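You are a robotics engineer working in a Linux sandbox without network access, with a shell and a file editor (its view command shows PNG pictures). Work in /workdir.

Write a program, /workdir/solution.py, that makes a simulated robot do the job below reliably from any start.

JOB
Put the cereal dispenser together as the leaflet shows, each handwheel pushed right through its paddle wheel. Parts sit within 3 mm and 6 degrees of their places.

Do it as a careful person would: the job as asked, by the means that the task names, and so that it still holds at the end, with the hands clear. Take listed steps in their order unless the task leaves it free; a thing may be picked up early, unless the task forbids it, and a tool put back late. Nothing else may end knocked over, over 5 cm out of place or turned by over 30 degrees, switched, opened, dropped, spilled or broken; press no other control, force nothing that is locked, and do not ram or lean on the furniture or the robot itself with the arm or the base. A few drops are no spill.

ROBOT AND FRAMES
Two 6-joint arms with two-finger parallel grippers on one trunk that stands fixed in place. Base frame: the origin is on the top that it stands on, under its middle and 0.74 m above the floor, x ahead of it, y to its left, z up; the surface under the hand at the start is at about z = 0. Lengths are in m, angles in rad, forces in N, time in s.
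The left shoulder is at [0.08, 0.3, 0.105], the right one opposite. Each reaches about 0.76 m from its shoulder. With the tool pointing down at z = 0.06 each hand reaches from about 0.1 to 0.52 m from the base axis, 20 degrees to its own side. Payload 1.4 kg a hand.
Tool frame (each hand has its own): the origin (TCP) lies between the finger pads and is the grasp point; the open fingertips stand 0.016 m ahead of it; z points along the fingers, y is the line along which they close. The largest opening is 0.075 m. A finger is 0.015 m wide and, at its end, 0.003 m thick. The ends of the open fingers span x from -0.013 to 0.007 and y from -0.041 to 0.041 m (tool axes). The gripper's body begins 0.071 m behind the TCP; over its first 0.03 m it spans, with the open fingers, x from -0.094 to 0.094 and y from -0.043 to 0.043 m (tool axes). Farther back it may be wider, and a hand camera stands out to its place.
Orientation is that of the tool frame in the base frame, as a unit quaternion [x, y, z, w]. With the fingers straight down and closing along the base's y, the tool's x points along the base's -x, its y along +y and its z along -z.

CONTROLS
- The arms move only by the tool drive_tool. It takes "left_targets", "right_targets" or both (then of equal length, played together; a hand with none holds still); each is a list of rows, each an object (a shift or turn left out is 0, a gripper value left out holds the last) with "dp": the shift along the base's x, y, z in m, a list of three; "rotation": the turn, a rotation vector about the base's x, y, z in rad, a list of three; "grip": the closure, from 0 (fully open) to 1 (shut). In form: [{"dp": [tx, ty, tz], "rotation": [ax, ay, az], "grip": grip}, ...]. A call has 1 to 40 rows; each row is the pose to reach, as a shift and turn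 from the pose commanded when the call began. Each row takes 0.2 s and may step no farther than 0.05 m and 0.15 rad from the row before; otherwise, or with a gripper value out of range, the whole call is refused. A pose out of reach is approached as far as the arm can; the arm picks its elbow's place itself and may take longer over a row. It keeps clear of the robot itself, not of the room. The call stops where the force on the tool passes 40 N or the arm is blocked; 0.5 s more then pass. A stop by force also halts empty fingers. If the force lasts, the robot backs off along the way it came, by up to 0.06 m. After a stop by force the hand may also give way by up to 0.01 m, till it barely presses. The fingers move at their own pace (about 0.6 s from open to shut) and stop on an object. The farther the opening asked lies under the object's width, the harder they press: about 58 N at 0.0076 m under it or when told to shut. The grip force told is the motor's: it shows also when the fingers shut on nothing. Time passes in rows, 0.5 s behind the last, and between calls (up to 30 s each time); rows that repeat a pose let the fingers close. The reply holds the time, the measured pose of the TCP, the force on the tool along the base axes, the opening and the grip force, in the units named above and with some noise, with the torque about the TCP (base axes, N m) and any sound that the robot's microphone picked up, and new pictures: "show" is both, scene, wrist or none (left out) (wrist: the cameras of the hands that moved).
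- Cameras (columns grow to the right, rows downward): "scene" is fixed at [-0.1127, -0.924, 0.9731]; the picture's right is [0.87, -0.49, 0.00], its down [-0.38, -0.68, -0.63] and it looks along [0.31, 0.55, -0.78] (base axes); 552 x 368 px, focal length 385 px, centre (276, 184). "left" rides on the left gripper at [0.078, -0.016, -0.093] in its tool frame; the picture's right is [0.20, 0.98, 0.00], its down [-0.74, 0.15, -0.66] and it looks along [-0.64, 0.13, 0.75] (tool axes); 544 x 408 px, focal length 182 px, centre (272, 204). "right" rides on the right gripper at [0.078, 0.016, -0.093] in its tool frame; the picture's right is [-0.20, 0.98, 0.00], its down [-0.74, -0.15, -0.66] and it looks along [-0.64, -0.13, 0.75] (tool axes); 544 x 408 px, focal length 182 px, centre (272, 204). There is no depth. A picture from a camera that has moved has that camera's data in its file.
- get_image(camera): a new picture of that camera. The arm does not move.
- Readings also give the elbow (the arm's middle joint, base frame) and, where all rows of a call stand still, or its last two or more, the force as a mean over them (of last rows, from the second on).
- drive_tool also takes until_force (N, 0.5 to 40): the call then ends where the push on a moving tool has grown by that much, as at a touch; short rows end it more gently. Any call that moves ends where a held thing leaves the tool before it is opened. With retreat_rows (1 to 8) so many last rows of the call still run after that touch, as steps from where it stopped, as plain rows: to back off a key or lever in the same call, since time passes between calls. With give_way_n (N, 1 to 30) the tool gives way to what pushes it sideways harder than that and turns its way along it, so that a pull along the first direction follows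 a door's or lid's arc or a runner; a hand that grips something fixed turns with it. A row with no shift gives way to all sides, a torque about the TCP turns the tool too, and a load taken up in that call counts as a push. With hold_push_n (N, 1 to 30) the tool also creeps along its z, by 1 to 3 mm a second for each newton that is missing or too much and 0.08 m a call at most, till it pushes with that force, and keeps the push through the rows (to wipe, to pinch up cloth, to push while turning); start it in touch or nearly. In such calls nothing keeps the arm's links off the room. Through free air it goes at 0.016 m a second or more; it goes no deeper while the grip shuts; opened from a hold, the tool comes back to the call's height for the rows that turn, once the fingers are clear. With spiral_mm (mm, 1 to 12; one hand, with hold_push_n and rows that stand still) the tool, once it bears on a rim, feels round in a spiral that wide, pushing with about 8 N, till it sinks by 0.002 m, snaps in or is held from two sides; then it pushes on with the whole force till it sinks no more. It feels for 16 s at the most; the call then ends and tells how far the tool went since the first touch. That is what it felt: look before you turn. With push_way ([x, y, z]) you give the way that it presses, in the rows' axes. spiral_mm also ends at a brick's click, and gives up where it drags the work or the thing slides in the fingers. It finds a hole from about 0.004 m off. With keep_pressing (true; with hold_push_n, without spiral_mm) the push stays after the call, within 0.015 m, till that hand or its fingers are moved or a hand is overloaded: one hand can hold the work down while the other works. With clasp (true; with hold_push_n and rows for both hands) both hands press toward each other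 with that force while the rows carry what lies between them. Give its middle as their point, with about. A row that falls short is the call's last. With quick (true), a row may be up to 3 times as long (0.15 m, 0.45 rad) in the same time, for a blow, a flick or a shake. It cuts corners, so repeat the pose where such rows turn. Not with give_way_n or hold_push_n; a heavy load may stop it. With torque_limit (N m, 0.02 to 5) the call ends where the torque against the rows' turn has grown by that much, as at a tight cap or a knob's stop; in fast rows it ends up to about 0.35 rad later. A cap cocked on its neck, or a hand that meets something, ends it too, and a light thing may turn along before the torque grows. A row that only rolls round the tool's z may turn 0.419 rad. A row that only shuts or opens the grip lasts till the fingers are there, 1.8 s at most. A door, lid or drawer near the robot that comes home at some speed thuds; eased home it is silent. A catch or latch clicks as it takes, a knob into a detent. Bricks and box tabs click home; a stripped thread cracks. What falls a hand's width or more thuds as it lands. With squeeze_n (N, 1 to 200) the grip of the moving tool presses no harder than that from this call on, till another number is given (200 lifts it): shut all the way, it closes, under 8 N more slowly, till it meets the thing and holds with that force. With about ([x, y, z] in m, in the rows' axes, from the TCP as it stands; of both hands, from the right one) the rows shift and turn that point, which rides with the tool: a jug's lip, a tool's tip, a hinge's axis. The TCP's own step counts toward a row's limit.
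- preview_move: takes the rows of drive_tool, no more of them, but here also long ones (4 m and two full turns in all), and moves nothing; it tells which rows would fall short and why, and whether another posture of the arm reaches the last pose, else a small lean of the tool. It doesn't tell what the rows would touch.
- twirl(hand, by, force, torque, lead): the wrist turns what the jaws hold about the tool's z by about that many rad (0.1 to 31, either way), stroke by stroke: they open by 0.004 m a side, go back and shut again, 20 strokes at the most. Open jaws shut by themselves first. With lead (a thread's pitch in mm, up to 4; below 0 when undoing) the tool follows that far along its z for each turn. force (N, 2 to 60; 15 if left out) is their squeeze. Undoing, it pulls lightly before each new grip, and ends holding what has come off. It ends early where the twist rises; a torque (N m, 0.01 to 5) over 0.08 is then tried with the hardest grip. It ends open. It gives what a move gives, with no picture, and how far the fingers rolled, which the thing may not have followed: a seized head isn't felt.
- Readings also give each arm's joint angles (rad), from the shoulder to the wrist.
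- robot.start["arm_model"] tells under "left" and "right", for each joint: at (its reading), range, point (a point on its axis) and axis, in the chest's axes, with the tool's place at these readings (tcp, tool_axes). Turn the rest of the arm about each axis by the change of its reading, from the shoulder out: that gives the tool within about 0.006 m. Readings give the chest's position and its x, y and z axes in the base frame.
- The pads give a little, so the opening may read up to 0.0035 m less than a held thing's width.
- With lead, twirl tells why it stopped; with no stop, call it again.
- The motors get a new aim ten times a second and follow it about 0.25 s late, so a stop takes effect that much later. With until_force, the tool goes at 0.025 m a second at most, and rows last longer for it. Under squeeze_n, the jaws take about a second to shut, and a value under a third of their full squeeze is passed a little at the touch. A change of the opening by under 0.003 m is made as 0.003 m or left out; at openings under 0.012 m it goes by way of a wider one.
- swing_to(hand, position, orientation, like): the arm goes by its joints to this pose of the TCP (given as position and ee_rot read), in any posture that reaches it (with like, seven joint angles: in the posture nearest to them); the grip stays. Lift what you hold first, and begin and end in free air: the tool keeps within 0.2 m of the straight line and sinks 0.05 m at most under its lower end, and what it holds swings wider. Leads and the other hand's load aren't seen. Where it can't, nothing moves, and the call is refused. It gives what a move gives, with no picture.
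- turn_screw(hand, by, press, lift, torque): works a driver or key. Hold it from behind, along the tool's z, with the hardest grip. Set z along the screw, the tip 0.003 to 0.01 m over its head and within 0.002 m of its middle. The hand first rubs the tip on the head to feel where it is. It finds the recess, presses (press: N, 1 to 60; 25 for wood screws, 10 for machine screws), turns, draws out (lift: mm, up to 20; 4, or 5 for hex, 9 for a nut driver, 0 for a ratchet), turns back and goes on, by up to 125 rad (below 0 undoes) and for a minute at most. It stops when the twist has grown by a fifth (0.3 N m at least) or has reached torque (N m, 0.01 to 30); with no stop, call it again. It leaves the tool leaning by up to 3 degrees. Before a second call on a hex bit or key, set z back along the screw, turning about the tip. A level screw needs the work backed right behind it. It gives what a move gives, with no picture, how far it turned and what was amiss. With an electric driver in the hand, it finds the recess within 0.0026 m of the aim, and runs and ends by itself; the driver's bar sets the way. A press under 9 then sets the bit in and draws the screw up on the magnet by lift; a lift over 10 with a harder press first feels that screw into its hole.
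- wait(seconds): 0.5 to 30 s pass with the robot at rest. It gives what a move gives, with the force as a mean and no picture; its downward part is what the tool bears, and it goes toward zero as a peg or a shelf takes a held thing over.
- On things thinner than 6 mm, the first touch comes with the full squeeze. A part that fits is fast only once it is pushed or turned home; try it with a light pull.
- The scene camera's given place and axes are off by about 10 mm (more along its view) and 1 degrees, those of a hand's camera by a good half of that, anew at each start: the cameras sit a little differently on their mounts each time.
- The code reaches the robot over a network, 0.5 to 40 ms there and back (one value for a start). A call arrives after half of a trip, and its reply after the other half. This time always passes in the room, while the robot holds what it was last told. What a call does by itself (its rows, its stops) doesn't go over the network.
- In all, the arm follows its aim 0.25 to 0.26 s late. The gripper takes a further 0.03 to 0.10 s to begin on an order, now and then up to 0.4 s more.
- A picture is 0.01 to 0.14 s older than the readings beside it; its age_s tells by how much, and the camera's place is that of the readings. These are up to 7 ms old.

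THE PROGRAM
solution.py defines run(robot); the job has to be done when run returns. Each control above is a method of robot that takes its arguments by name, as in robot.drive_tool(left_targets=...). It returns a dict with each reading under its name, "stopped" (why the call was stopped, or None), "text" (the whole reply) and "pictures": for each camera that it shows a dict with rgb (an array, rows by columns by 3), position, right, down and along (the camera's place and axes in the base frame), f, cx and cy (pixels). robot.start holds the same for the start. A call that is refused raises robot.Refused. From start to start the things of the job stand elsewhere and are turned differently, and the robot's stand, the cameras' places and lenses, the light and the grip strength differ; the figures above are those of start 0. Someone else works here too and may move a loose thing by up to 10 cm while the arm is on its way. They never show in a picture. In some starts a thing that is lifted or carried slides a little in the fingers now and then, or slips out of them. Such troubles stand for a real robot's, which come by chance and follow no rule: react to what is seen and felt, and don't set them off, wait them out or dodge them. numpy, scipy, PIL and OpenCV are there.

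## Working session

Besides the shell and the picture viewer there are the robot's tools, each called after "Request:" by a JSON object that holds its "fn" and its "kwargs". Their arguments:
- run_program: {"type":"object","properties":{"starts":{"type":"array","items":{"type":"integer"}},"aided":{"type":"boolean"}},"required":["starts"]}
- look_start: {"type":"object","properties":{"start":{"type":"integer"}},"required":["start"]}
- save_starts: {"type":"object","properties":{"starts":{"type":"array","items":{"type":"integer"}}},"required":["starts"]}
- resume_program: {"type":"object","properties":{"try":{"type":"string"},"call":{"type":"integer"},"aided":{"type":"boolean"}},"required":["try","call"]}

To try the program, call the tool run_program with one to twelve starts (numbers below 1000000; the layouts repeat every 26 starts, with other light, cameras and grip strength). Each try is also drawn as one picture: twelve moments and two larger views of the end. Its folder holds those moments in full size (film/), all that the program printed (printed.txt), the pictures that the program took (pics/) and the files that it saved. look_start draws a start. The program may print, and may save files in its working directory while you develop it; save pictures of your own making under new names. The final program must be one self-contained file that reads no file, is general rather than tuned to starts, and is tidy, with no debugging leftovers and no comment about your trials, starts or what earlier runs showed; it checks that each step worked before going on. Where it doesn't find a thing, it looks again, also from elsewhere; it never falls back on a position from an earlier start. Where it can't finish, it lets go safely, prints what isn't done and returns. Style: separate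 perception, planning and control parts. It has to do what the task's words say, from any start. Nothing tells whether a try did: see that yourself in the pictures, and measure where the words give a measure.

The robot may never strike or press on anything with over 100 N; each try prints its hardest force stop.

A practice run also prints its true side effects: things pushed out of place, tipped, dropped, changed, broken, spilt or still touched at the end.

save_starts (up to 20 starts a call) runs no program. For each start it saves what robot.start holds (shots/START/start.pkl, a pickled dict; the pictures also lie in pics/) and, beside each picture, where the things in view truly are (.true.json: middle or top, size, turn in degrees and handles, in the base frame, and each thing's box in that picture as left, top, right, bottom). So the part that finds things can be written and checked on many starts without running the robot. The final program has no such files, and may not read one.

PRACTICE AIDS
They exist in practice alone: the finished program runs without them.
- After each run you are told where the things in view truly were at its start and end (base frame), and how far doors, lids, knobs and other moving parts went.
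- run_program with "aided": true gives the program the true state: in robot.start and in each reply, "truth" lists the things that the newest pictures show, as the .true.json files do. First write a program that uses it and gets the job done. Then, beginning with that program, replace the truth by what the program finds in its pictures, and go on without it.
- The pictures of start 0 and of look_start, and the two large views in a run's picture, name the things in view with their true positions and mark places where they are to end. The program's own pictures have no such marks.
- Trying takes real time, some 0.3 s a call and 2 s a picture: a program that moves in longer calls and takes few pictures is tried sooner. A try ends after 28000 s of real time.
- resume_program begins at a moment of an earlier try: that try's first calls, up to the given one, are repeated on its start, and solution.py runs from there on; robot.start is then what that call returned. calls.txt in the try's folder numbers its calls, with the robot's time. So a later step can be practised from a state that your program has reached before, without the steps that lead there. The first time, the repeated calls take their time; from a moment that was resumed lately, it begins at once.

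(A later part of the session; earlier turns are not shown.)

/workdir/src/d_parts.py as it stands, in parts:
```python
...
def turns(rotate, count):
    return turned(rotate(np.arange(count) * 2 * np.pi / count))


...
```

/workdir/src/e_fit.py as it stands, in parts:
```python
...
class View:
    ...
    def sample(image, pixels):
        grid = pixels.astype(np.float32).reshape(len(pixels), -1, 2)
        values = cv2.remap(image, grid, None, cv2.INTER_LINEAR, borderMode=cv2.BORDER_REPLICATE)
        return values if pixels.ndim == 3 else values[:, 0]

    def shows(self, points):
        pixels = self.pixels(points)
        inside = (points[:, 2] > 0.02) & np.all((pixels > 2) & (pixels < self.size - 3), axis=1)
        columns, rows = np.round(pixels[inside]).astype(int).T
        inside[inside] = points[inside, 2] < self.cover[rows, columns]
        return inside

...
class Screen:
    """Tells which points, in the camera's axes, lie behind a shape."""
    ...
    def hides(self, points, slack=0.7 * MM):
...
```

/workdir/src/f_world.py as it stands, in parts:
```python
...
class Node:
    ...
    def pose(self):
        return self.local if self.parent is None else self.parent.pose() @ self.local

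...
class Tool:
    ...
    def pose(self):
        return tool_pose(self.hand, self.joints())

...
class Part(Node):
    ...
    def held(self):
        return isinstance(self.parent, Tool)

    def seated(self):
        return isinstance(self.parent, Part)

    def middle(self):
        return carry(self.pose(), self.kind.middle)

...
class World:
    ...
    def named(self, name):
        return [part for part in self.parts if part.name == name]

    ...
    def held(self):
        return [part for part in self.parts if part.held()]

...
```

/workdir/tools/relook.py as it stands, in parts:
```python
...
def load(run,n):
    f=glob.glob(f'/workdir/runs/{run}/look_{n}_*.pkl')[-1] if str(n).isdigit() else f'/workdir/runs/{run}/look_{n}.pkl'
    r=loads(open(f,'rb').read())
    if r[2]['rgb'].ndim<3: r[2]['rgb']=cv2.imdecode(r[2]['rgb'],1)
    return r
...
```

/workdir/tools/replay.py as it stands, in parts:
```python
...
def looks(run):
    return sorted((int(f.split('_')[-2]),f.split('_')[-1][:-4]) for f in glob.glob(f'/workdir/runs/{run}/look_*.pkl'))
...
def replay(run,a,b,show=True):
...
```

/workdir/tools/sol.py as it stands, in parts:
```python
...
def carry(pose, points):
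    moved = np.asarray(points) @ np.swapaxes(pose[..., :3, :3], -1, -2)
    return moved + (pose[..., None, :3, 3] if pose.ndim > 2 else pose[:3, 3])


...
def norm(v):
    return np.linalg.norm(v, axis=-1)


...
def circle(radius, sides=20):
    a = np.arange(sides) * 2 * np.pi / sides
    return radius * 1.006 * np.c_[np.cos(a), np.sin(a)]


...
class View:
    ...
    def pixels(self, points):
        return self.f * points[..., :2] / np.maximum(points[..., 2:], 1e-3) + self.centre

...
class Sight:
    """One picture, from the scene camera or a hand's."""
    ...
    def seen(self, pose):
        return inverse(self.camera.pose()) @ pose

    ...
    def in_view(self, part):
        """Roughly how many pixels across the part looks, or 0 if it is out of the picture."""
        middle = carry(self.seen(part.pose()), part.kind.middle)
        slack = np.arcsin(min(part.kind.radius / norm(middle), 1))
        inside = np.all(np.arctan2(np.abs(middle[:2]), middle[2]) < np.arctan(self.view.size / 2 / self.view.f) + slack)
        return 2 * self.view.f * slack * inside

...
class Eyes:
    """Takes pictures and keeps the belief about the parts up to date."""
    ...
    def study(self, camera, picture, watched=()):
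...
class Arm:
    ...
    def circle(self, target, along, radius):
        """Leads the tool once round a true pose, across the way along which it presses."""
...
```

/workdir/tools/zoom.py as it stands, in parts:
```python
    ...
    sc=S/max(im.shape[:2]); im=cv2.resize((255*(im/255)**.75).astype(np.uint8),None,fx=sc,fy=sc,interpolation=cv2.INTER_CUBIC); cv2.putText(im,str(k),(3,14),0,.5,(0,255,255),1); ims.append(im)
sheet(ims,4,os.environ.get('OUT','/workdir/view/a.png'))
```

Request:
{"fn": "run_program", "kwargs": {"starts": [5,7,10,25,13,24,9,16], "aided": true}}

```text
start 5: the program ran to its end; ended at 1024 s after 523 calls; force stops 0; side effects: none; picture: runs/031_start5/film.png
truly, at the start (base frame, m): dispenser stand middle [0.236, -0.309, 0.065], turned -87.0 degrees; crumb tray middle [0.203, -0.764, 0.01], turned 6.0 degrees; dispenser bridge middle [0.209, 0.175, 0.006], turned 1.0 degrees; dispenser chute middle [0.119, -0.108, 0.033], turned -125.0 degrees; paddle wheel middle [0.244, -0.086, 0.019], turned -96.0 degrees; orange handwheel middle [0.217, 0.062, 0.017], turned -90.0 degrees; cereal hopper middle [0.371, -0.084, 0.065], turned -76.0 degrees; orange hopper lid middle [0.377, 0.045, 0.016], turned -96.0 degrees; dispenser chute middle [0.101, -0.439, 0.033], turned -98.0 degrees; paddle wheel middle [0.183, -0.498, 0.019], turned -114.0 degrees; green handwheel middle [0.217, -0.662, 0.017], turned -90.0 degrees; cereal hopper middle [0.458, -0.467, 0.065], turned -66.0 degrees; green hopper lid middle [0.344, -0.624, 0.016], turned -104.0 degrees; dispenser leaflet middle [0.591, 0.028, 0.133], turned -85.0 degrees; card deck middle [0.585, 0.62, 0.01], turned -83.0 degrees
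truly, at the end (base frame, m): dispenser stand middle [0.326, -0.337, 0.065], turned -79.0 degrees; crumb tray middle [0.326, -0.336, 0.026], turned 101.0 degrees; dispenser bridge middle [0.326, -0.336, 0.116], turned -79.0 degrees; dispenser chute middle [0.313, -0.277, 0.139], turned 101.0 degrees; paddle wheel middle [0.313, -0.278, 0.157], turned -79.0 degrees; orange handwheel middle [0.303, -0.279, 0.157], turned -78.0 degrees; cereal hopper middle [0.314, -0.277, 0.231], turned -79.0 degrees; orange hopper lid middle [0.315, -0.278, 0.305], turned -169.0 degrees; dispenser chute middle [0.337, -0.395, 0.139], turned -79.0 degrees; green handwheel middle [0.326, -0.397, 0.157], turned -79.0 degrees; cereal hopper middle [0.337, -0.395, 0.231], turned 12.0 degrees; green hopper lid middle [0.338, -0.395, 0.305], turned -78.0 degrees
Not done, or not in its place: hopper.

start 7: the program ran to its end; ended at 981 s after 469 calls; force stops 0; side effects: none; picture: runs/031_start7/film.png
truly, at the start (base frame, m): dispenser stand middle [0.191, -0.196, 0.065], turned -91.0 degrees; crumb tray middle [0.187, -0.698, 0.01], turned 2.0 degrees; dispenser bridge middle [0.268, 0.281, 0.006], turned 11.0 degrees; dispenser chute middle [0.189, 0.002, 0.033], turned -92.0 degrees; paddle wheel middle [0.219, 0.085, 0.019], turned -77.0 degrees; orange handwheel middle [0.217, 0.162, 0.017], turned -90.0 degrees; cereal hopper middle [0.387, -0.031, 0.065], turned -76.0 degrees; orange hopper lid middle [0.345, 0.121, 0.016], turned -116.0 degrees; dispenser chute middle [0.222, -0.387, 0.033], turned -87.0 degrees; paddle wheel middle [0.332, -0.417, 0.019], turned -79.0 degrees; green handwheel middle [0.217, -0.562, 0.017], turned -90.0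 degrees; cereal hopper middle [0.325, -0.318, 0.065], turned -94.0 degrees; green hopper lid middle [0.442, -0.537, 0.016], turned -83.0 degrees; dispenser leaflet middle [0.582, 0.134, 0.133], turned -94.0 degrees
truly, at the end (base frame, m): dispenser stand middle [0.275, -0.172, 0.065], turned -84.0 degrees; crumb tray middle [0.275, -0.171, 0.026], turned 96.0 degrees; dispenser bridge middle [0.275, -0.173, 0.116], turned 96.0 degrees; dispenser chute middle [0.27, -0.113, 0.139], turned 96.0 degrees; paddle wheel middle [0.27, -0.113, 0.157], turned -84.0 degrees; orange handwheel middle [0.259, -0.114, 0.157], turned -89.0 degrees; cereal hopper middle [0.27, -0.113, 0.231], turned -84.0 degrees; orange hopper lid middle [0.27, -0.113, 0.305], turned -84.0 degrees; dispenser chute middle [0.281, -0.232, 0.139], turned -85.0 degrees; paddle wheel middle [0.28, -0.232, 0.157], turned -84.0 degrees; green handwheel middle [0.27, -0.233, 0.157], turned -84.0 degrees; cereal hopper middle [0.281, -0.232, 0.231], turned -85.0 degrees; green hopper lid middle [0.282, -0.232, 0.305], turned 5.0 degrees
The dispenser is put together.

start 10: the program ran to its end; ended at 1038 s after 498 calls; force stops 0; side effects: none; picture: runs/031_start10/film.png
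truly, at the start (base frame, m): dispenser stand middle [0.281, -0.296, 0.065], turned -99.0 degrees; crumb tray middle [0.199, -0.778, 0.01], turned 1.0 degrees; dispenser bridge middle [0.236, 0.173, 0.006], turned -8.0 degrees; dispenser chute middle [0.205, -0.094, 0.033], turned -95.0 degrees; paddle wheel middle [0.174, -0.014, 0.019], turned -92.0 degrees; orange handwheel middle [0.217, 0.062, 0.017], turned -90.0 degrees; cereal hopper middle [0.332, -0.08, 0.065], turned -87.0 degrees; orange hopper lid middle [0.347, 0.04, 0.016], turned -86.0 degrees; green handwheel middle [0.217, -0.662, 0.017], turned -90.0 degrees; cereal hopper middle [0.347, -0.515, 0.065], turned -90.0 degrees; green hopper lid middle [0.361, -0.64, 0.016], turned -96.0 degrees; dispenser leaflet middle [0.586, 0.094, 0.133], turned -93.0 degrees; card deck middle [0.585, 0.62, 0.01], turned -83.0 degrees
truly, at the end (base frame, m): dispenser stand middle [0.302, -0.301, 0.065], turned -91.0 degrees; crumb tray middle [0.302, -0.302, 0.026], turned 89.0 degrees; dispenser bridge middle [0.302, -0.301, 0.116], turned -91.0 degrees; dispenser chute middle [0.303, -0.241, 0.139], turned -92.0 degrees; paddle wheel middle [0.302, -0.241, 0.157], turned -92.0 degrees; orange handwheel middle [0.292, -0.241, 0.157], turned -97.0 degrees; cereal hopper middle [0.303, -0.241, 0.231], turned -92.0 degrees; orange hopper lid middle [0.302, -0.241, 0.305], turned -92.0 degrees; dispenser chute middle [0.301, -0.361, 0.139], turned 89.0 degrees; paddle wheel middle [0.301, -0.361, 0.157], turned -91.0 degrees; green handwheel middle [0.29, -0.361, 0.157], turned -90.0 degrees; cereal hopper middle [0.302, -0.362, 0.231], turned -91.0 degrees; green hopper lid middle [0.302, -0.361, 0.305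], turned -91.0 degrees
Not done, or not in its place: tray.

start 25: the program ran to its end; ended at 907 s after 480 calls; force stops 0; side effects: none; picture: runs/031_start25/film.png
truly, at the start (base frame, m): dispenser stand middle [0.278, -0.298, 0.065], turned -80.0 degrees; crumb tray middle [0.226, -0.789, 0.01], turned 25.0 degrees; dispenser bridge middle [0.313, 0.207, 0.006], turned -10.0 degrees; dispenser chute middle [0.193, -0.093, 0.033], turned -123.0 degrees; paddle wheel middle [0.201, -0.001, 0.019], turned -100.0 degrees; orange handwheel middle [0.217, 0.062, 0.017], turned -90.0 degrees; cereal hopper middle [0.359, -0.078, 0.065], turned -99.0 degrees; orange hopper lid middle [0.353, 0.071, 0.016], turned -95.0 degrees; dispenser chute middle [0.146, -0.367, 0.033], turned -87.0 degrees; paddle wheel middle [0.13, -0.58, 0.019], turned -54.0 degrees; green handwheel middle [0.217, -0.662, 0.017], turned -90.0 degrees; cereal hopper middle [0.319, -0.521, 0.065], turned -96.0 degrees; green hopper lid middle [0.417, -0.656, 0.016], turned -115.0 degrees; dispenser leaflet middle [0.613, 0.073, 0.133], turned -90.0 degrees; card deck middle [0.585, 0.62, 0.01], turned -83.0 degrees
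truly, at the end (base frame, m): dispenser stand middle [0.307, -0.3, 0.065], turned -87.0 degrees; crumb tray middle [0.307, -0.299, 0.026], turned -87.0 degrees; dispenser bridge middle [0.308, -0.299, 0.116], turned -87.0 degrees; dispenser chute middle [0.304, -0.239, 0.139], turned -87.0 degrees; paddle wheel middle [0.304, -0.24, 0.157], turned -87.0 degrees; orange handwheel middle [0.217, 0.062, 0.017], turned -90.0 degrees; cereal hopper middle [0.438, -0.081, 0.065], turned -103.0 degrees; orange hopper lid middle [0.353, 0.071, 0.016], turned -95.0 degrees; dispenser chute middle [0.2, -0.547, 0.033], turned -23.0 degrees; paddle wheel middle [0.31, -0.358, 0.13], turned 93.0 degrees; green handwheel middle [0.217, -0.662, 0.017], turned -90.0 degrees; cereal hopper middle [0.319, -0.521, 0.065], turned -96.0 degrees; green hopper lid middle [0.417, -0.656, 0.016], turned -115.0 degrees
Not done, or not in its place: paddle wheel, orange handwheel, green handwheel, hopper, hopper, orange lid, green lid.

start 13: the program ran to its end; ended at 1014 s after 529 calls; force stops 0; side effects: none; picture: runs/031_start13/film.png
truly, at the start (base frame, m): dispenser stand middle [0.272, -0.201, 0.065], turned -77.0 degrees; crumb tray middle [0.195, -0.693, 0.01], turned 15.0 degrees; dispenser bridge middle [0.312, 0.284, 0.006], turned 0.0 degrees; dispenser chute middle [0.192, -0.001, 0.033], turned -91.0 degrees; paddle wheel middle [0.114, 0.021, 0.019], turned -63.0 degrees; orange handwheel middle [0.217, 0.162, 0.017], turned -90.0 degrees; cereal hopper middle [0.33, 0.021, 0.065], turned -99.0 degrees; orange hopper lid middle [0.337, 0.154, 0.016], turned -98.0 degrees; dispenser chute middle [0.167, -0.409, 0.033], turned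 -102.0 degrees; paddle wheel middle [0.192, -0.501, 0.019], turned -101.0 degrees; green handwheel middle [0.217, -0.562, 0.017], turned -90.0 degrees; cereal hopper middle [0.334, -0.431, 0.065], turned -90.0 degrees; green hopper lid middle [0.406, -0.557, 0.016], turned -110.0 degrees; dispenser leaflet middle [0.599, 0.208, 0.133], turned -87.0 degrees
truly, at the end (base frame, m): dispenser stand middle [0.343, -0.234, 0.065], turned -78.0 degrees; crumb tray middle [0.343, -0.233, 0.026], turned 102.0 degrees; dispenser bridge middle [0.342, -0.234, 0.116], turned -78.0 degrees; dispenser chute middle [0.33, -0.175, 0.139], turned -78.0 degrees; paddle wheel middle [0.329, -0.175, 0.157], turned -78.0 degrees; orange handwheel middle [0.318, -0.177, 0.157], turned -83.0 degrees; cereal hopper middle [0.33, -0.175, 0.231], turned -79.0 degrees; orange hopper lid middle [0.33, -0.175, 0.305], turned -169.0 degrees; dispenser chute middle [0.354, -0.292, 0.139], turned -78.0 degrees; paddle wheel middle [0.354, -0.292, 0.157], turned -78.0 degrees; green handwheel middle [0.344, -0.295, 0.157], turned -77.0 degrees; cereal hopper middle [0.354, -0.293, 0.231], turned -78.0 degrees; green hopper lid middle [0.355, -0.293, 0.305], turned -78.0 degrees
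The dispenser is put together.

start 24: the program ran to its end; ended at 1123 s after 562 calls; force stops 0; side effects: none; picture: runs/031_start24/film.png
truly, at the start (base frame, m): dispenser stand middle [0.28, -0.201, 0.065], turned -84.0 degrees; crumb tray middle [0.181, -0.677, 0.01], turned -19.0 degrees; dispenser bridge middle [0.313, 0.282, 0.006], turned -5.0 degrees; dispenser chute middle [0.149, -0.043, 0.033], turned -86.0 degrees; paddle wheel middle [0.204, 0.096, 0.019], turned -75.0 degrees; orange handwheel middle [0.217, 0.162, 0.017], turned -90.0 degrees; cereal hopper middle [0.323, 0.011, 0.065], turned -92.0 degrees; orange hopper lid middle [0.37, 0.163, 0.016], turned -96.0 degrees; dispenser chute middle [0.146, -0.433, 0.033], turned -113.0 degrees; paddle wheel middle [0.23, -0.407, 0.019], turned -91.0 degrees; green handwheel middle [0.217, -0.562, 0.017], turned -90.0 degrees; cereal hopper middle [0.345, -0.415, 0.065], turned -83.0 degrees; green hopper lid middle [0.403, -0.547, 0.016], turned -94.0 degrees; dispenser leaflet middle [0.581, 0.11, 0.133], turned -87.0 degrees
truly, at the end (base frame, m): dispenser stand middle [0.28, -0.201, 0.065], turned -84.0 degrees; crumb tray middle [0.281, -0.201, 0.026], turned 96.0 degrees; dispenser bridge middle [0.281, -0.201, 0.116], turned 96.0 degrees; dispenser chute middle [0.275, -0.141, 0.139], turned -83.0 degrees; paddle wheel middle [0.275, -0.141, 0.157], turned -84.0 degrees; orange handwheel middle [0.264, -0.142, 0.157], turned -84.0 degrees; cereal hopper middle [0.276, -0.142, 0.231], turned -173.0 degrees; orange hopper lid middle [0.275, -0.142, 0.305], turned -84.0 degrees; dispenser chute middle [0.287, -0.261, 0.139], turned -83.0 degrees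; paddle wheel middle [0.286, -0.26, 0.157], turned -83.0 degrees; green handwheel middle [0.276, -0.262, 0.157], turned -84.0 degrees; cereal hopper middle [0.287, -0.26, 0.231], turned -83.0 degrees; green hopper lid middle [0.287, -0.26, 0.305], turned -83.0 degrees
The dispenser is put together.

start 9: the program ran to its end; ended at 1180 s after 568 calls; force stops 0; side effects: none; picture: runs/031_start9/film.png
truly, at the start (base frame, m): dispenser stand middle [0.276, -0.305, 0.065], turned -83.0 degrees; crumb tray middle [0.268, -0.764, 0.01], turned -4.0 degrees; dispenser bridge middle [0.261, 0.179, 0.006], turned -10.0 degrees; dispenser chute middle [0.126, -0.081, 0.033], turned -122.0 degrees; paddle wheel middle [0.243, -0.068, 0.019], turned -78.0 degrees; orange handwheel middle [0.217, 0.062, 0.017], turned -90.0 degrees; cereal hopper middle [0.338, -0.093, 0.065], turned -89.0 degrees; orange hopper lid middle [0.342, 0.032, 0.016], turned -90.0 degrees; dispenser chute middle [0.123, -0.519, 0.033], turned -70.0 degrees; paddle wheel middle [0.129, -0.612, 0.019], turned -95.0 degrees; green handwheel middle [0.217, -0.662, 0.017], turned -90.0 degrees; cereal hopper middle [0.325, -0.515, 0.065], turned -90.0 degrees; green hopper lid middle [0.326, -0.645, 0.016], turned -88.0 degrees; dispenser leaflet middle [0.601, 0.101, 0.133], turned -91.0 degrees; card deck middle [0.585, 0.62, 0.01], turned -83.0 degrees
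truly, at the end (base frame, m): dispenser stand middle [0.316, -0.334, 0.065], turned -81.0 degrees; crumb tray middle [0.317, -0.334, 0.026], turned 99.0 degrees; dispenser bridge middle [0.317, -0.334, 0.116], turned -81.0 degrees; dispenser chute middle [0.307, -0.275, 0.139], turned 101.0 degrees; paddle wheel middle [0.307, -0.274, 0.157], turned -80.0 degrees; orange handwheel middle [0.296, -0.276, 0.157], turned -80.0 degrees; cereal hopper middle [0.307, -0.274, 0.231], turned -79.0 degrees; orange hopper lid middle [0.308, -0.274, 0.305], turned -169.0 degrees; dispenser chute middle [0.326, -0.393, 0.139], turned 101.0 degrees; paddle wheel middle [0.326, -0.393, 0.157], turned -79.0 degrees; green handwheel middle [0.315, -0.395, 0.157], turned -79.0 degrees; cereal hopper middle [0.327, -0.393, 0.231], turned -79.0 degrees; green hopper lid middle [0.327, -0.393, 0.305], turned -79.0 degrees
Not done, or not in its place: bridge.

start 16: the program ran to its end; ended at 1072 s after 530 calls; force stops 0; side effects: none; picture: runs/031_start16/film.png
truly, at the start (base frame, m): dispenser stand middle [0.225, -0.295, 0.065], turned -86.0 degrees; crumb tray middle [0.225, -0.808, 0.01], turned 8.0 degrees; dispenser bridge middle [0.238, 0.2, 0.006], turned 3.0 degrees; dispenser chute middle [0.272, -0.103, 0.033], turned -92.0 degrees; paddle wheel middle [0.197, -0.038, 0.019], turned -80.0 degrees; orange handwheel middle [0.217, 0.062, 0.017], turned -90.0 degrees; cereal hopper middle [0.4, -0.1, 0.065], turned -113.0 degrees; orange hopper lid middle [0.371, 0.04, 0.016], turned -77.0 degrees; dispenser chute middle [0.141, -0.502, 0.033], turned -70.0 degrees; paddle wheel middle [0.234, -0.588, 0.019], turned -90.0 degrees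; green handwheel middle [0.217, -0.662, 0.017], turned -90.0 degrees; cereal hopper middle [0.387, -0.436, 0.065], turned -87.0 degrees; green hopper lid middle [0.352, -0.657, 0.016], turned -81.0 degrees; dispenser leaflet middle [0.593, 0.032, 0.133], turned -92.0 degrees; card deck middle [0.585, 0.62, 0.01], turned -83.0 degrees
truly, at the end (base frame, m): dispenser stand middle [0.304, -0.3, 0.065], turned -92.0 degrees; crumb tray middle [0.304, -0.3, 0.026], turned -92.0 degrees; dispenser bridge middle [0.304, -0.299, 0.116], turned 89.0 degrees; dispenser chute middle [0.305, -0.239, 0.139], turned -91.0 degrees; paddle wheel middle [0.306, -0.238, 0.157], turned -91.0 degrees; orange handwheel middle [0.295, -0.238, 0.157], turned -94.0 degrees; cereal hopper middle [0.306, -0.239, 0.231], turned 179.0 degrees; orange hopper lid middle [0.306, -0.239, 0.305], turned -91.0 degrees; dispenser chute middle [0.302, -0.359, 0.139], turned -91.0 degrees; paddle wheel middle [0.303, -0.36, 0.157], turned -91.0 degrees; green handwheel middle [0.292, -0.359, 0.157], turned -92.0 degrees; cereal hopper middle [0.302, -0.359, 0.231], turned -92.0 degrees; green hopper lid middle [0.302, -0.36, 0.305], turned -92.0 degrees
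The dispenser is put together.
```

```bash
cd /workdir && tools/sm 031
```

```text
== 031_start10 498  1038 
 br>L st>R trR brR 
  !97 the right arm stopped in row 26 (right hand): the held thing left the tool; the commanded pose is no
  !106 the bridge is not where it was x2
  brR chR chR pw>R pwR pwR ohL ghR hoR hoR olR glR FIN
  END tr1.0/2.73 br0.0 ch0.0 ch0.0 pawh1.0 pawh0.0 orha0.8 grha0.8 ho0.0 ho1.5/0.82 orli1.0 grli1.0
Not done, or not in its place: tray.
== 031_start13 529  1014 
 br>L st>R st>R st>R st>R st>R 
  !150 the stand has moved
  trR brR chR chR pw>R pwR pwR ohL ghR hoR hoR olR glR FIN
  END tr1.0 br1.0 ch0.6 ch1.6 pawh1.5 pawh1.6 orha2.6 grha1.5 ho0.6 ho1.5 orli0.6 grli0.5
The dispenser is put together.
== 031_start16 530  1072 
 br>L ho>L ho>R st>R trR 
  !139 the tray does not sit right
  trR brR chR chR pw>R pwR pw>R 
  !295 the paddle wheel is not where it was
  pwR ohL gh>R ghR hoR hoR olR glR FIN
  END tr0.0 br1.0 ch1.5 ch1.0 pawh2.0 pawh1.1 orha1.9 grha0.7 ho1.0 ho1.0 orli1.0 grli0.1
The dispenser is put together.
== 031_start24 562  1123 
 trR 
  !21 the tray is not where it was
  trR ch>R br>L brR chR chR pwR ho>R pwR ohL ghR hoR hoR olR 
  !402 the right arm stopped in row 7 (right hand): the held thing left the tool; the commanded pose is now
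  olR glR 
  !510 the green lid does not go in
  glR FIN
  END tr1.0 br1.0 ch1.3 ch0.8 pawh1.3 pawh0.7 orha0.6 grha0.3 ho2.4 ho1.0 orli1.4 grli1.0
The dispenser is put together.
== 031_start25 480   906 
 st>R trR 
  !78 the tray does not sit right x3
  trR br>L brR chR chR pwR pwR 
  !354 the paddle wheel does not sit right x2
  !417 it does not show how the paddle wheel sits in the fingers x3
  !443 the paddle wheel does not come down on the table x2
  !477 the paddle wheel does not sit right
  !478 the hands find no way to put the paddle wheel in
  END tr1.0 br1.4 ch1.1 ch121.1 pawh0.1 pawh27.1/9.00 orha342.1/9.00 grha342.7/9.00 ho266.2/9.00 ho231.5/9.00 orli427.5/9.00 grli427.3/9.00
Not done, or not in its place: paddle wheel, orange handwheel, green handwheel, hopper, hopper, orange lid, green lid.
== 031_start5 523  1024 
 br>L ch>R ho>R st>R 
  !74 the stand has moved
  st>R trR brR chR chR pwR pwR ohR ghR hoR hoR olR glR 
  !457 the orange lid does not sit right
  !491 the orange lid does not go in
  olR FIN
  END tr1.0 br1.0 ch1.9 ch1.0 pawh1.6 pawh1.8 orha1.8 grha1.6 ho1.2/1.03 ho1.0 orli0.5/0.84 grli1.1
Not done, or not in its place: hopper.
== 031_start7 469   981 
 ho>R st>R trR ch>R br>L brR chR chR pwR pwR ohL ghR hoL hoR olR glR FIN
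  END tr1.0 br1.0 ch1.4 ch0.4 pawh1.4 pawh1.3 orha0.7 grha1.1 ho1.4 ho0.4/0.81 orli1.4 grli0.8
The dispenser is put together.
== 031_start9 568  1180 
 ho>R st>R trR 
  !120 the tray does not go in
  !146 the tray does not sit right x2
  trR brR chR 
  !244 the chute has moved
  chR chR pw>L pwR pwR ohR ghR hoR hoR olR glR FIN
  END tr1.0 br1.0/0.90 ch0.4 ch0.6 pawh0.9 pawh0.6 orha0.6 grha0.3 ho0.9 ho1.6 orli1.6 grli1.6
Not done, or not in its place: bridge.
```

```bash
cd /workdir && X="glide err|CHECKPOINT|misfit|circle" N=75 W=170 tools/lg 031_start25 255 360
```

```text
/workdir/runs/031_start25
255 490 look scene 
256 490 look right st 0.51/478 ch 0.52/193
258 493 look right st 0.52/213 ch 0.57/193 !grli 0.06/157
261 499 LOST green lid right [ 416. -656. 16.] T [361.3 91.2 16. ] yaw -28 tilt 0 z [0.0, 0.032] bel [ 1. -0. 0.] st [0.307, -0.3]
261 499 look right ch 0.60/193 !grli 0.06/124
263 502 look right ch 0.64/176
265 505 look right ch 0.64/176
267 507 grip 16 -> 16.4
269 510 look right ch 0.64/218
269 510 verify ch True 0.12
269 510 DONE chute [-0.3 -0.1 0.2 -0.1 0.1 0. ] T [ 60.1 -0.1 139. ] yaw 90 tilt 0 z [0.106, 0.172] bel [-0. -0. 1.] st [0.307, -0.3]
271 514 FOUND green lid right [ 417. -657. 16.] T [361.3 91.2 16. ] yaw -28 tilt 0 z [0.0, 0.032] bel [1. 1. 0.] st [0.307, -0.3]
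271 514 look right +grli 0.68/137
271 514 MOVE paddle wheel right 1.6 seat [ 68. 12. 107. 55. 109. 77.] [ 14. -13. 102. 70. 94. 11.] plan 1s
273 520 look right pawh 0.53/164
275 524 look right !ch 0.25/46 pawh 0.53/212
278 534 grip 0 -> 21.8
280 537 look right !ch 0.25/45 pawh 0.54/176
282 541 look scene 
283 541 look right st 0.53/40 !ch 0.00/0 pawh 0.50/176
285 544 look right st 0.49/149 pawh 0.53/176 !grli 0.06/90
289 553 look right pawh 0.55/175 !grli 0.04/46
291 556 look right pawh 0.51/172 !grli 0.04/46
294 563 look right pawh 0.52/139 !grli 0.04/32
296 567 look right pawh 0.49/66 !grli 0.05/7
298 569 grip 36 -> 35.8
300 571 look right pawh 0.51/120 !grli 0.05/39
300 571 verify pawh True 0.07
300 571 DONE paddle wheel [ 0.2 0.1 0. -0.1 0.6 0.1] T [-60.1 -0.9 157. ] yaw 0 tilt 90 z [0.138, 0.176] bel [ 0. -0. 1.] st [0.307, -0.3]
302 576 look right 
302 576 MOVE paddle wheel right 1.7 seat [-73. 3. 119. 51. 108. 70.] [-15. -12. 101. 70. 83. -17.] plan 1s
304 582 look right pawh 0.47/153
306 586 look right pawh 0.49/206
308 591 grip 0 -> 21.8
310 593 look right pawh 0.43/174
312 598 look scene 
313 598 look right st 0.49/15 pawh 0.50/174 !grli 0.05/106
315 602 LOST green lid right [ 416. -657. 16.] T [361.3 91.2 16. ] yaw -28 tilt 0 z [0.0, 0.032] bel [1. 0. 1.] st [0.307, -0.3]
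315 602 look right st 0.44/103 pawh 0.56/173 !grli 0.05/107
321 617 look right pawh 0.53/173
323 620 look right pawh 0.50/140
328 634 look right pawh 0.47/107
332 642 look right pawh 0.50/169
334 645 look right pawh 0.47/139
339 660 look right pawh 0.44/90
342 665 look right pawh 0.51/167
344 668 look right pawh 0.48/137
346 672 look right pawh 0.44/54
348 674 grip 36 -> 35.8
350 676 look right pawh 0.55/77
350 676 verify pawh True 4.39
352 682 look right pawh 0.46/198
354 689 look right pawh 0.47/43
354 689 TROUBLE the paddle wheel does not sit right T [ 60. -1.1 142. ] yaw 180 tilt 90 z [0.123, 0.161] bel [-0. 1. 0.] st [0.307, -0.3]
355 689 look scene 
357 691 FOUND green lid right [ 417. -657. 16.] T [361.3 91.2 16. ] yaw -28 tilt 0 z [0.0, 0.032] bel [1. 0. 1.] st [0.307, -0.3]
357 691 look right +grli 0.67/139
357 691 MOVE paddle wheel right 4.4 seat [-19. -24. 116. 56. 79. -19.] [-18. -21. 110. 61. 79. -18.] plan 1s
359 694 look right pawh 0.51/81 !grli 0.21/171
```

```bash
cd /workdir && export OMP_NUM_THREADS=1 && cat tools/hist.py; python3 tools/hist.py 031_start25 chute 240 480 2>&1 | cut -c1-140 | awk 'NR%2==1' | head -50
```

```text
"""hist.py run name a b : belief (before each look) against truth for one kind, base frame"""
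exec(open('/workdir/tools/replay.py').read().split("\nif __name__")[0])
run,name,a,b=sys.argv[1],sys.argv[2],int(sys.argv[3]),int(sys.argv[4]); last=None
for n,cam in looks(run):
    if a<=n<=b:
        W,cam,pic,w,T=load(run,'%d_%s'%(n,cam)); line=[]
        for p in W.parts:
            if name in p.name and p.known:
                t=min([t for t in T or [] if TN.get(t['name'])==p.name],key=lambda t:norm(t['centre']-p.middle()),default=None)
                if t: line.append((np.array(t['centre'])/MM,(p.middle()-t['centre'])/MM,t['yaw'],t['tilt']))
        key=np.concatenate([np.r_[l[0],l[1]] for l in line]) if line else None
        if key is not None and (last is None or len(last)!=len(key) or np.abs(key-last).max()>5):
            print(n,cam,' | '.join('true %s yaw %d tilt %d err %s'%(l[0].round(),l[2],l[3],l[1].round()) for l in line)); last=key
240 right true [ 146. -367.   33.] yaw -87 tilt 0 err [-1.  0.  0.] | true [ 304. -240.  139.] yaw -87 tilt 1 err [-1.  1.  1.]
255 scene true [ 191. -388.  159.] yaw -13 tilt 4 err [1. 1. 1.] | true [ 191. -388.  159.] yaw -13 tilt 4 err [112. 148. -20.]
258 right true [ 315. -370.  176.] yaw 3 tilt 1 err [-1.  1.  1.] | true [ 304. -240.  139.] yaw -87 tilt 0 err [-1.  0.  0.]
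263 right true [ 309. -360.  147.] yaw 3 tilt 0 err [-0.  1.  0.] | true [ 304. -240.  139.] yaw -87 tilt 0 err [-0.  1.  0.]
410 right true [ 312. -351.  163.] yaw -4 tilt 24 err [ -3.  -8. -24.] | true [ 304. -239.  139.] yaw -87 tilt 0 err [-1. -1.  0.]
417 right true [ 313. -353.  168.] yaw -3 tilt 25 err [ -4.  -6. -29.] | true [ 304. -239.  139.] yaw -87 tilt 0 err [-1. -1.  0.]
425 right true [ 312. -353.  168.] yaw -3 tilt 25 err [ -3.  -6. -29.] | true [ 304. -239.  139.] yaw -87 tilt 0 err [-1. -1.  0.]
433 right true [ 312. -353.  168.] yaw -3 tilt 25 err [ -3.  -6. -29.] | true [ 304. -239.  139.] yaw -87 tilt 0 err [-1. -1.  0.]
```

```bash
cd /workdir && export OMP_NUM_THREADS=1 && cat tools/replay.py | head -20; cat > /tmp/h.py <<'E'
exec(open('/workdir/tools/replay.py').read().split("\nif __name__")[0])
for run in sys.argv[1:]:
    last={}; out={0:'',1:''}
    for n,cam in looks(run):
        W,cam,pic,w,T=load(run,'%d_%s'%(n,cam))
        for i,p in enumerate(W.named('chute')):
            if p.known and not p.seated():
                t=min([t for t in T or [] if TN.get(t['name'])==p.name],key=lambda t:norm(t['centre']-p.middle()),default=None)
                if t is None or norm(t['centre']-p.middle())>0.02: continue
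                R=p.pose(); e=(np.degrees(np.arctan2(R[1,0],R[0,0]))-t['yaw']+45)%180-45
                k=(round(p.holes_seen,1),e>45,p.held())
                if last.get(i)!=k: out[i]+=' %d:%s%.1f%s'%(n,'H' if p.held() else '',p.holes_seen,'WRONG' if e>45 else ''); last[i]=k
    print(run); print(' ',out[0][-330:]); print(' ',out[1][-330:])
E
python3 /tmp/h.py 031_start25 031_start13 031_start24 031_start5 031_start9 031_start7 031_start10 031_start16
```

```text
"""replay.py run a b : chain the looks a..b (while one part is held) with the present code; error of held part against its support"""
exec(open('/workdir/tools/relook.py').read().split("if __name__")[0])
def looks(run):
    return sorted((int(f.split('_')[-2]),f.split('_')[-1][:-4]) for f in glob.glob(f'/workdir/runs/{run}/look_*.pkl'))
def rel_err(W,held,sup,T):
    a=[t for t in T or [] if TN.get(t['name'])==held.name]; b=[t for t in T or [] if TN.get(t['name'])==sup.name]
    if not a or not b: return None
    ta=min(a,key=lambda t:norm(t['centre']-held.middle())); tb=min(b,key=lambda t:norm(t['centre']-sup.middle()))
    if norm(tb['centre']-sup.middle())>.05: return None
    return ((held.middle()-sup.middle())-(np.array(ta['centre'])-tb['centre']))/MM
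def replay(run,a,b,show=True):
    W=None; out=[]
    for n,cam in looks(run):
        if not a<=n<=b: continue
        W2,cam,pic,watched,T=load(run,'%d_%s'%(n,cam)); idx=[W2.parts.index(p) for p in watched]
        if W is None: W=W2
        else:
            for h in SIDES: W.tools[h].moved(W2.tools[h].q,W2.tools[h].opening)
            for p in W.held():
                if W.parts.index(p) in idx: p.loosen(spread((0.5, 0.2, 0.5), (0.3, 0.6, 0.3)))
031_start25
  RONG 105:0.6WRONG 107:0.4WRONG 112:0.9WRONG 119:1.3WRONG 124:1.4WRONG 127:2.0WRONG 132:2.7WRONG 136:3.3WRONG 138:4.1WRONG 140:3.6WRONG 145:4.2WRONG 150:4.8WRONG 152:5.2WRONG 158:5.3WRONG 163:5.9WRONG 167:6.0WRONG 169:6.4WRONG 171:5.8WRONG 207:5.7WRONG 211:5.8WRONG 213:5.5WRONG 215:5.3WRONG 219:5.1WRONG 221:4.8WRONG 253:H4.5WRONG
   0:0.0 11:0.2 13:0.7 28:1.2 41:2.9 79:3.0 83:2.9 193:3.7 195:6.0 197:6.3 202:6.5 204:6.7 223:7.2 228:H8.6
031_start13
   0:0.0 15:0.2 17:0.7 66:1.1 94:1.6 121:1.8 148:2.3 155:2.7 186:3.1 198:3.3 203:3.4 205:3.5 207:3.6 211:3.8 213:3.9 242:4.3 247:H5.8
   0:0.0WRONG 9:0.5 13:0.8 30:1.4 35:3.4 38:5.2 166:5.3 188:5.6 195:6.2 215:6.7 220:H8.2
031_start24
   0:0.0 15:1.0 17:1.5 26:1.8 66:2.9 124:3.1 149:4.1 154:H6.1
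   0:0.0 6:0.1 11:0.4 13:0.6 37:0.9 41:1.0 54:1.9 56:2.3 61:H3.6 71:3.6 74:4.8 124:4.9 129:H6.2
031_start5
   0:0.0WRONG 11:0.2 13:0.7 163:1.2 168:H2.4
   4:0.0 15:0.4 17:0.7 38:0.9 43:H1.3 53:1.3 55:1.9 79:2.0 105:2.6 107:3.7 112:4.8 114:6.0 117:6.2 123:6.3 128:6.5 132:6.7 134:7.1 147:7.5 151:7.6 155:7.7 159:7.8 191:8.9 196:H10.3
031_start9
   0:0.0 15:0.9 17:1.2 78:1.8 82:2.2 87:2.7 91:3.2 94:3.6 99:4.1 101:4.5 106:5.0 113:5.4 118:5.9 121:6.3 122:6.8 123:7.2 151:7.4 164:7.8 168:8.2 170:8.8 175:9.3 179:9.9 181:10.4 198:10.8 201:11.2 206:11.7 210:12.3 212:12.7 228:13.2 232:13.4 234:13.6 236:13.8 240:14.0 242:14.3 272:14.9 277:H15.0
   0:0.0 6:0.1 11:0.3 13:0.9 133:1.1 138:1.0 144:1.2 147:1.7 153:2.0 158:2.4 161:2.9 184:3.5 188:3.9 192:4.2 195:4.6 216:5.1 245:2.7 251:H4.2
031_start7
   0:0.0 13:1.0 15:1.4 17:1.6 25:1.4 27:1.0 99:1.2 116:2.1 119:2.8 151:3.1 198:H4.1
   6:0.0WRONG 41:0.3 46:1.1 65:3.0 69:3.5 71:3.8 82:4.0 101:4.1 106:H4.4 116:4.4 119:5.0 155:5.1 157:5.5 159:5.6 163:5.9 165:6.1 167:6.5 171:H7.8
031_start10
   6:0.0WRONG 11:0.1 13:0.5 89:1.0 96:1.8 98:2.6 104:3.2 149:3.4 153:H5.0
   15:1.6 17:1.7 61:1.9 66:2.6 68:3.1 71:3.2 99:3.3 100:3.4 118:3.5 129:4.4 137:4.6 139:4.7 141:4.9 145:5.1 178:5.5 183:H7.1
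031_start16
   0:0.0 15:0.6 17:0.8 109:2.0 199:2.2 201:2.4 211:2.6 230:2.8 234:H4.6
   0:0.0WRONG 9:0.3 30:0.9 39:1.3 80:1.6 84:2.0 101:3.0 105:4.4 107:4.8 175:5.4 180:6.0 182:6.7 205:7.5 209:H9.4
```

```bash
cd /workdir && export OMP_NUM_THREADS=1 && cat tools/relook.py | head -30; cat > /tmp/h2.py <<'E'
exec(open('/workdir/tools/replay.py').read().split("\nif __name__")[0])
run=sys.argv[1]; idx=int(sys.argv[2]); ns=[int(x) for x in sys.argv[3].split(',')]; tiles=[]
for n,cam in looks(run):
    if n not in ns: continue
    W,cam,pic,w,T=load(run,'%d_%s'%(n,cam)); p=W.named('chute')[idx]
    s=Eyes(None,W).study(cam,pic,w)
    pose=s.seen(p.pose()); c=s.view.pixels(carry(pose,p.kind.middle)); r=int(np.clip(s.in_view(p)*0.7,20,110))
    M=np.array([[110/r,0,110-c[0]*110/r],[0,110/r,110-c[1]*110/r]]); im=cv2.warpAffine(pic['rgb'],M,(220,220),flags=cv2.INTER_CUBIC)
    for k,turn in enumerate(turns(rot_z,4)):
        sp=carry(pose@turn,np.array([(0,29.1,HOLE_Z),(0,25.8,HOLE_Z)])*MM)
        for px in s.view.pixels(sp): cv2.circle(im,tuple((M@np.r_[px,1]).astype(int)),2,(255,0,0) if k%2==0 else (0,0,255),-1)
    cv2.putText(im,'%d %.1f'%(n,p.holes_seen),(3,14),0,.5,(255,255,0)); tiles.append(im)
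while len(tiles)%5: tiles.append(tiles[0]*0)
cv2.imwrite('/workdir/view/a.png',np.vstack([np.hstack(tiles[i:i+5]) for i in range(0,len(tiles),5)])[...,::-1])
E
python3 /tmp/h2.py 031_start25 0 13,15,17,112,127,138,163,169,207,219,242,244,246,248,253
```

```text
"""relook.py run n[,n..] [scale] [box] : redo looks offline and draw them"""
exec(open('/workdir/tools/dev.py').read())
def load(run,n):
    f=glob.glob(f'/workdir/runs/{run}/look_{n}_*.pkl')[-1] if str(n).isdigit() else f'/workdir/runs/{run}/look_{n}.pkl'
    r=loads(open(f,'rb').read())
    if r[2]['rgb'].ndim<3: r[2]['rgb']=cv2.imdecode(r[2]['rgb'],1)
    return r
def redo(run,n):
    W,cam,pic,watched,T=load(run,n); tried={}; fol=Sight.follow
    def fol2(s,part,w):
        f=fol(s,part,w); tried[part]=f; return f
    Sight.follow=fol2; s=Eyes(None,W).study(cam,pic,watched); Sight.follow=fol
    tried.update(s.fits); return W,s,tried,watched,T
if __name__=='__main__':
    run=min(glob.glob('/workdir/runs/%s*'%sys.argv[1]),key=len).split('/')[-1]; ims=[]
    sc=float(sys.argv[3]) if len(sys.argv)>3 else 1
    box=None if len(sys.argv)<5 else 'fit' if sys.argv[4]=='fit' else [int(v) for v in sys.argv[4].split(',')]
    for n in sys.argv[2].split(','):
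        W,s,tried,watched,T=redo(run,n)
        print(n,' '.join('%s%s %.2f/%d'%('' if p in s.fits else '!',short(p),f.support,f.size) for p,f in tried.items() if f.size))
        fs=[f for p,f in tried.items() if box!='fit' or p is watched[0]]
        ims.append(draw(s.view,fs if not os.environ.get('RAW') or box=='fit' else [],sc,box,text=n))
    sheet(ims,int(os.environ.get('COLS',min(len(ims),3 if sc!=1 else 2))))
```

View /workdir/view/a.png

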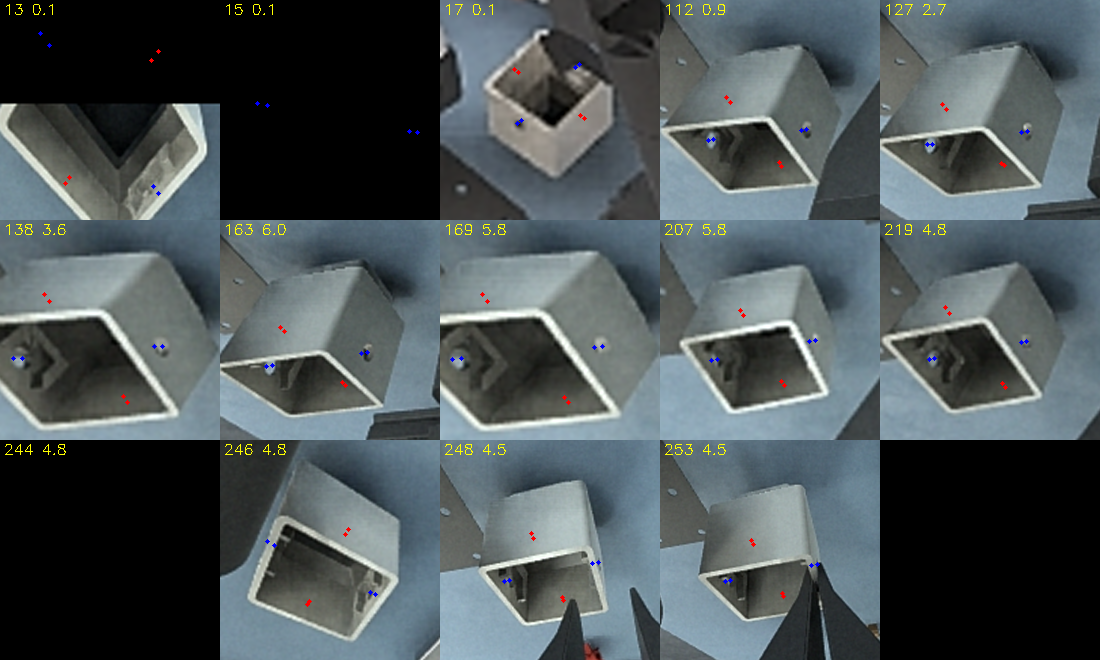

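```bash
cd /workdir && export OMP_NUM_THREADS=1 && cat > /tmp/h3.py <<'E'
exec(open('/workdir/tools/replay.py').read().split("\nif __name__")[0])
def ch(self, chute):
        pose = self.seen(chute.pose())
        screens = [Screen(chute.kind.shape, pose)] + self.screens(chute)
        if chute is not P: return
        for k, turn in enumerate(turns(rot_z, 4)):
            for face in (25.8, 29.1):
                spots = carry(pose @ turn, np.array([(x, face, HOLE_Z) for x in (0, -10, 10)]) * MM)
                pixels = self.view.pixels(np.r_[spots, carry(pose @ turn, np.array([(0, face, HOLE_Z + 10)]) * MM)])
                area = abs(np.linalg.det(pixels[2:] - pixels[0]))
                if area > 25 and self.view.shows(spots).all() and not any(screen.hides(spots).any() for screen in screens):
                    shades = self.view.sample(self.view.logs, pixels[:3])
                    contrast = min(norm(shades[0] - shades[1]), norm(shades[0] - shades[2]))
                    print('   k%d f%.0f area %.0f c %.2f'%(k,face,area,contrast),end='')
Sight.check_holes=ch
run=sys.argv[1]; idx=int(sys.argv[2]); ns=[int(x) for x in sys.argv[3].split(',')]
for n,cam in looks(run):
    if n not in ns: continue
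    W,cam,pic,w,T=load(run,'%d_%s'%(n,cam)); P=W.named('chute')[idx]; print(n,end='')
    s=Eyes(None,W).study(cam,pic,w); print()
E
python3 /tmp/h3.py 031_start25 0 13,15,17,112,127,138,163,169,207,219,246,248; cat src/e_fit.py | sed -n 1,140p
```

```text
13   k2 f26 area 59 c 0.10   k3 f26 area 31 c 0.06
15
17
112   k0 f26 area 54 c 0.19   k1 f29 area 45 c 0.13   k2 f29 area 61 c 0.14   k3 f26 area 65 c 0.29
127   k1 f29 area 60 c 0.05   k2 f29 area 84 c 0.21
138   k0 f26 area 31 c 0.08   k1 f29 area 34 c 0.22   k2 f29 area 33 c 0.16   k3 f26 area 52 c 1.08
163   k1 f29 area 65 c 0.31   k2 f29 area 93 c 0.19
169   k0 f26 area 32 c 0.05   k1 f29 area 35 c 0.28   k2 f29 area 34 c 0.14   k3 f26 area 54 c 0.95
207   k2 f29 area 25 c 0.15
219   k1 f29 area 27 c 0.11   k3 f26 area 36 c 1.07
246
248   k0 f26 area 77 c 0.02


# ======================================================================================
# Perception: pictures and the fitting of shapes to their edges
# ======================================================================================

class View:
    """A picture with its lens, how well each pixel matches each of the parts' colours, and its edges."""

    MARGIN = 64

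    def __init__(self, picture):
        self.rgb = np.asarray(picture["rgb"], np.float32)
        self.f, self.centre = picture["f"], np.array([picture["cx"], picture["cy"]]) - 0.5
        self.size = np.array(self.rgb.shape[1::-1])
        axes = np.c_[picture["right"], picture["down"], picture["along"]]
        self.told_pose = frame(picture["position"], Rotation.from_matrix(axes).as_matrix())
        self.image = cv2.GaussianBlur(self.rgb, (0, 0), 0.6)
        self.logs = np.log(cv2.GaussianBlur(self.rgb, (0, 0), 0.9) + 8)
        self.colours = self.match_colours()
        self.cover_with(np.full(self.rgb.shape[:2], 9.0, np.float32))

    def cover_with(self, depths):
        """Takes the depth of the robot in each pixel; its own gripper is at zero."""
        self.cover, self.free = depths, (depths > 0).astype(np.float32)
        self.fields = {}

    def match_colours(self):
        r, g, b = cv2.split(self.logs)
        blue, light = b - r, (r + g + b) / 3
        top = ((blue > 0.15) & (blue < 0.65) & (g > r) & (g < b + 0.03) & (light > 4.2))[::3, ::3]
        top_blue, top_light = (float(np.median(m[::3, ::3][top])) for m in (blue, light)) if top.sum() > 300 else (0.35, 4.9)
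        vivid = ramp(r - np.minimum(g, b), 0.45, 0.75)
        yellowish = ramp((g - b) / np.maximum(r - b, 0.1), 0.2, 0.4)
        neutral = ramp(blue / top_blue, 0.75, 0.45) * ramp(np.maximum(r, g) - b, 0.4, 0.25)
        grey = ramp(np.maximum(np.maximum(r, g), b) - np.minimum(np.minimum(r, g), b), 0.5, 0.35)
        return {"red": vivid * (1 - yellowish),
                "orange": np.maximum(ramp(r - b, 0.7, 1.0), ramp(r - g, 0.24, 0.36) * ramp(r - b, 0.4, 0.55)) * yellowish,
                "green": ramp(g - np.maximum(r, b), 0.15, 0.35),
                "black": ramp(light - top_light, -0.45, -0.75) * grey,
                "finger": ramp(light - top_light, 0.0, -0.5) * grey,
                "white": neutral * ramp(light - top_light, -0.75, -0.35),
                "steel": neutral,
                "haze": ramp(blue / top_blue, 0.95, 0.7) * ramp(light - top_light, -0.6, -0.3) * grey}

    def field(self, colour):
        """A padded, blurred map of edge directions (as doubled angles) and of the slope of a colour."""
        if "edges" not in self.fields:
            dx, dy = (cv2.Sobel(self.logs, cv2.CV_32F, *d, scale=0.125) for d in ((1, 0), (0, 1)))
            xx, xy, yy = (cv2.transform(m, np.ones((1, 3))) for m in (dx * dx, dx * dy, dy * dy))
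            self.fields["edges"] = [m / (xx + yy + 2.5e-4) * self.free for m in (xx - yy, 2 * xy)]
        if colour not in self.fields:
            slopes = [cv2.Sobel(self.colours[colour], cv2.CV_32F, *d, scale=-0.6) * self.free for d in ((1, 0), (0, 1))]
            stack = cv2.GaussianBlur(cv2.merge(self.fields["edges"] + slopes), (0, 0), 1.4)
            self.fields[colour] = cv2.copyMakeBorder(stack, *[self.MARGIN] * 4, cv2.BORDER_CONSTANT)
        return self.fields[colour]

    def pixels(self, points):
        return self.f * points[..., :2] / np.maximum(points[..., 2:], 1e-3) + self.centre

    def rays(self, pixels):
        slopes = (np.asarray(pixels, float) - self.centre) / self.f
        return np.concatenate([slopes, np.ones_like(slopes[..., :1])], -1)

    @staticmethod
    def sample(image, pixels):
        grid = pixels.astype(np.float32).reshape(len(pixels), -1, 2)
        values = cv2.remap(image, grid, None, cv2.INTER_LINEAR, borderMode=cv2.BORDER_REPLICATE)
        return values if pixels.ndim == 3 else values[:, 0]

    def shows(self, points):
        pixels = self.pixels(points)
        inside = (points[:, 2] > 0.02) & np.all((pixels > 2) & (pixels < self.size - 3), axis=1)
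        columns, rows = np.round(pixels[inside]).astype(int).T
        inside[inside] = points[inside, 2] < self.cover[rows, columns]
        return inside

    def paint(self, image, triangles, value):
        """Fills triangles that are given in the camera's axes."""
        for corners in self.pixels(triangles[triangles[..., 2].min(1) > 0.01]):
            cv2.fillConvexPoly(image, np.round(corners).astype(np.int32), value)


class Screen:
    """Tells which points, in the camera's axes, lie behind a shape."""

    def __init__(self, shape, pose):
        corners = carry(pose, shape.triangles)
        crossed = np.cross(corners[:, [1, 2, 0]], corners[:, [2, 0, 1]])
        volume = np.einsum("ij,ij->i", crossed[:, 0], corners[:, 0])
        facing = volume < -1e-12
        self.weights = (crossed[facing] / volume[facing, None, None]).transpose(1, 2, 0).astype(np.float32)
        self.middle = corners.reshape(-1, 3).mean(0)
        self.radius = norm(corners.reshape(-1, 3) - self.middle).max()

    def hides(self, points, slack=0.7 * MM):
        hidden, distance = np.zeros(len(points), bool), norm(points)
        near = (points @ self.middle / distance) ** 2 > self.middle @ self.middle - self.radius ** 2
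        if near.any() and self.weights.size:
            a, b, c = (points[near] * (1 - slack / distance[near, None])).astype(np.float32) @ self.weights
            hidden[near] = np.any((np.minimum(np.minimum(a, b), c) >= 0) & (a + b + c > 1), axis=1)
        return hidden


class Contour:
    """Points along the edges of a shape that the camera should see, with the edges found near them."""

    SPACING = 3.0

    def __init__(self, view, shape, pose, screens, most=260):
        self.view, self.shape = view, shape
        a, b = carry(pose, shape.edges[:, 0]), carry(pose, shape.edges[:, 1])
        left, right = (shape.edges[:, k] @ pose[:3, :3].T for k in (2, 3))
        facing = np.stack([np.sum(n * (a + b), 1) for n in (left, right)])
        outline = facing.prod(0) < 0
        wanted = (outline | ((facing.min(0) < 0) & ~shape.outline_only)) & (np.maximum(a[:, 2], b[:, 2]) > 0.02)
        ends = [np.clip(view.pixels(p), -150, view.size + 150) for p in (a, b)]
        length = norm(ends[0] - ends[1]) * wanted
        spacing = max(self.SPACING, length.sum() / (2.5 * most))
        steps = np.where(length > 0.25 * spacing, np.maximum(np.round(length / spacing), 1), 0).astype(int)
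        edge = np.repeat(np.arange(len(a)), steps)
        share = (np.arange(len(edge)) - np.repeat(np.cumsum(steps) - steps, steps) + 0.5) / steps[edge]
        points = a[edge] + share[:, None] * (b - a)[edge]
        own = Screen(shape, pose)
        unhidden = ~own.hides(points)
        keep = unhidden & view.shows(points)
        plane = np.cross(a, b)
        plane *= np.where(np.sum(plane * (left + right), 1) < 0, -1, 1)[:, None]
        normals = unit(plane[edge, :2])
        both = left + right
        crest = unit(np.where(outline[:, None], plane, both))
        bevels = shape.bevels[:len(a)]
        rounding = bevels[:, None] * (crest - both / np.maximum(1 + np.sum(left * right, 1), 0.3)[:, None])
        step_out = np.c_[normals, np.zeros(len(edge))] * points[:, 2:] / view.f
        for screen in screens:
            keep[keep] = ~(screen.hides(points[keep]) | screen.hides((points + 2 * step_out)[keep], 3 * MM))
        self.share_seen = keep.sum() / max(unhidden.sum(), 1)
        self.edge, self.points, self.normals = edge[keep], (points + rounding[edge])[keep], normals[keep]
        self.outline, self.directions = outline[self.edge], unit(shape.edges[self.edge, 1] - shape.edges[self.edge, 0])
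        self.outer = self.outline & ~own.hides((points + 1.5 * step_out)[keep] * 50)
```

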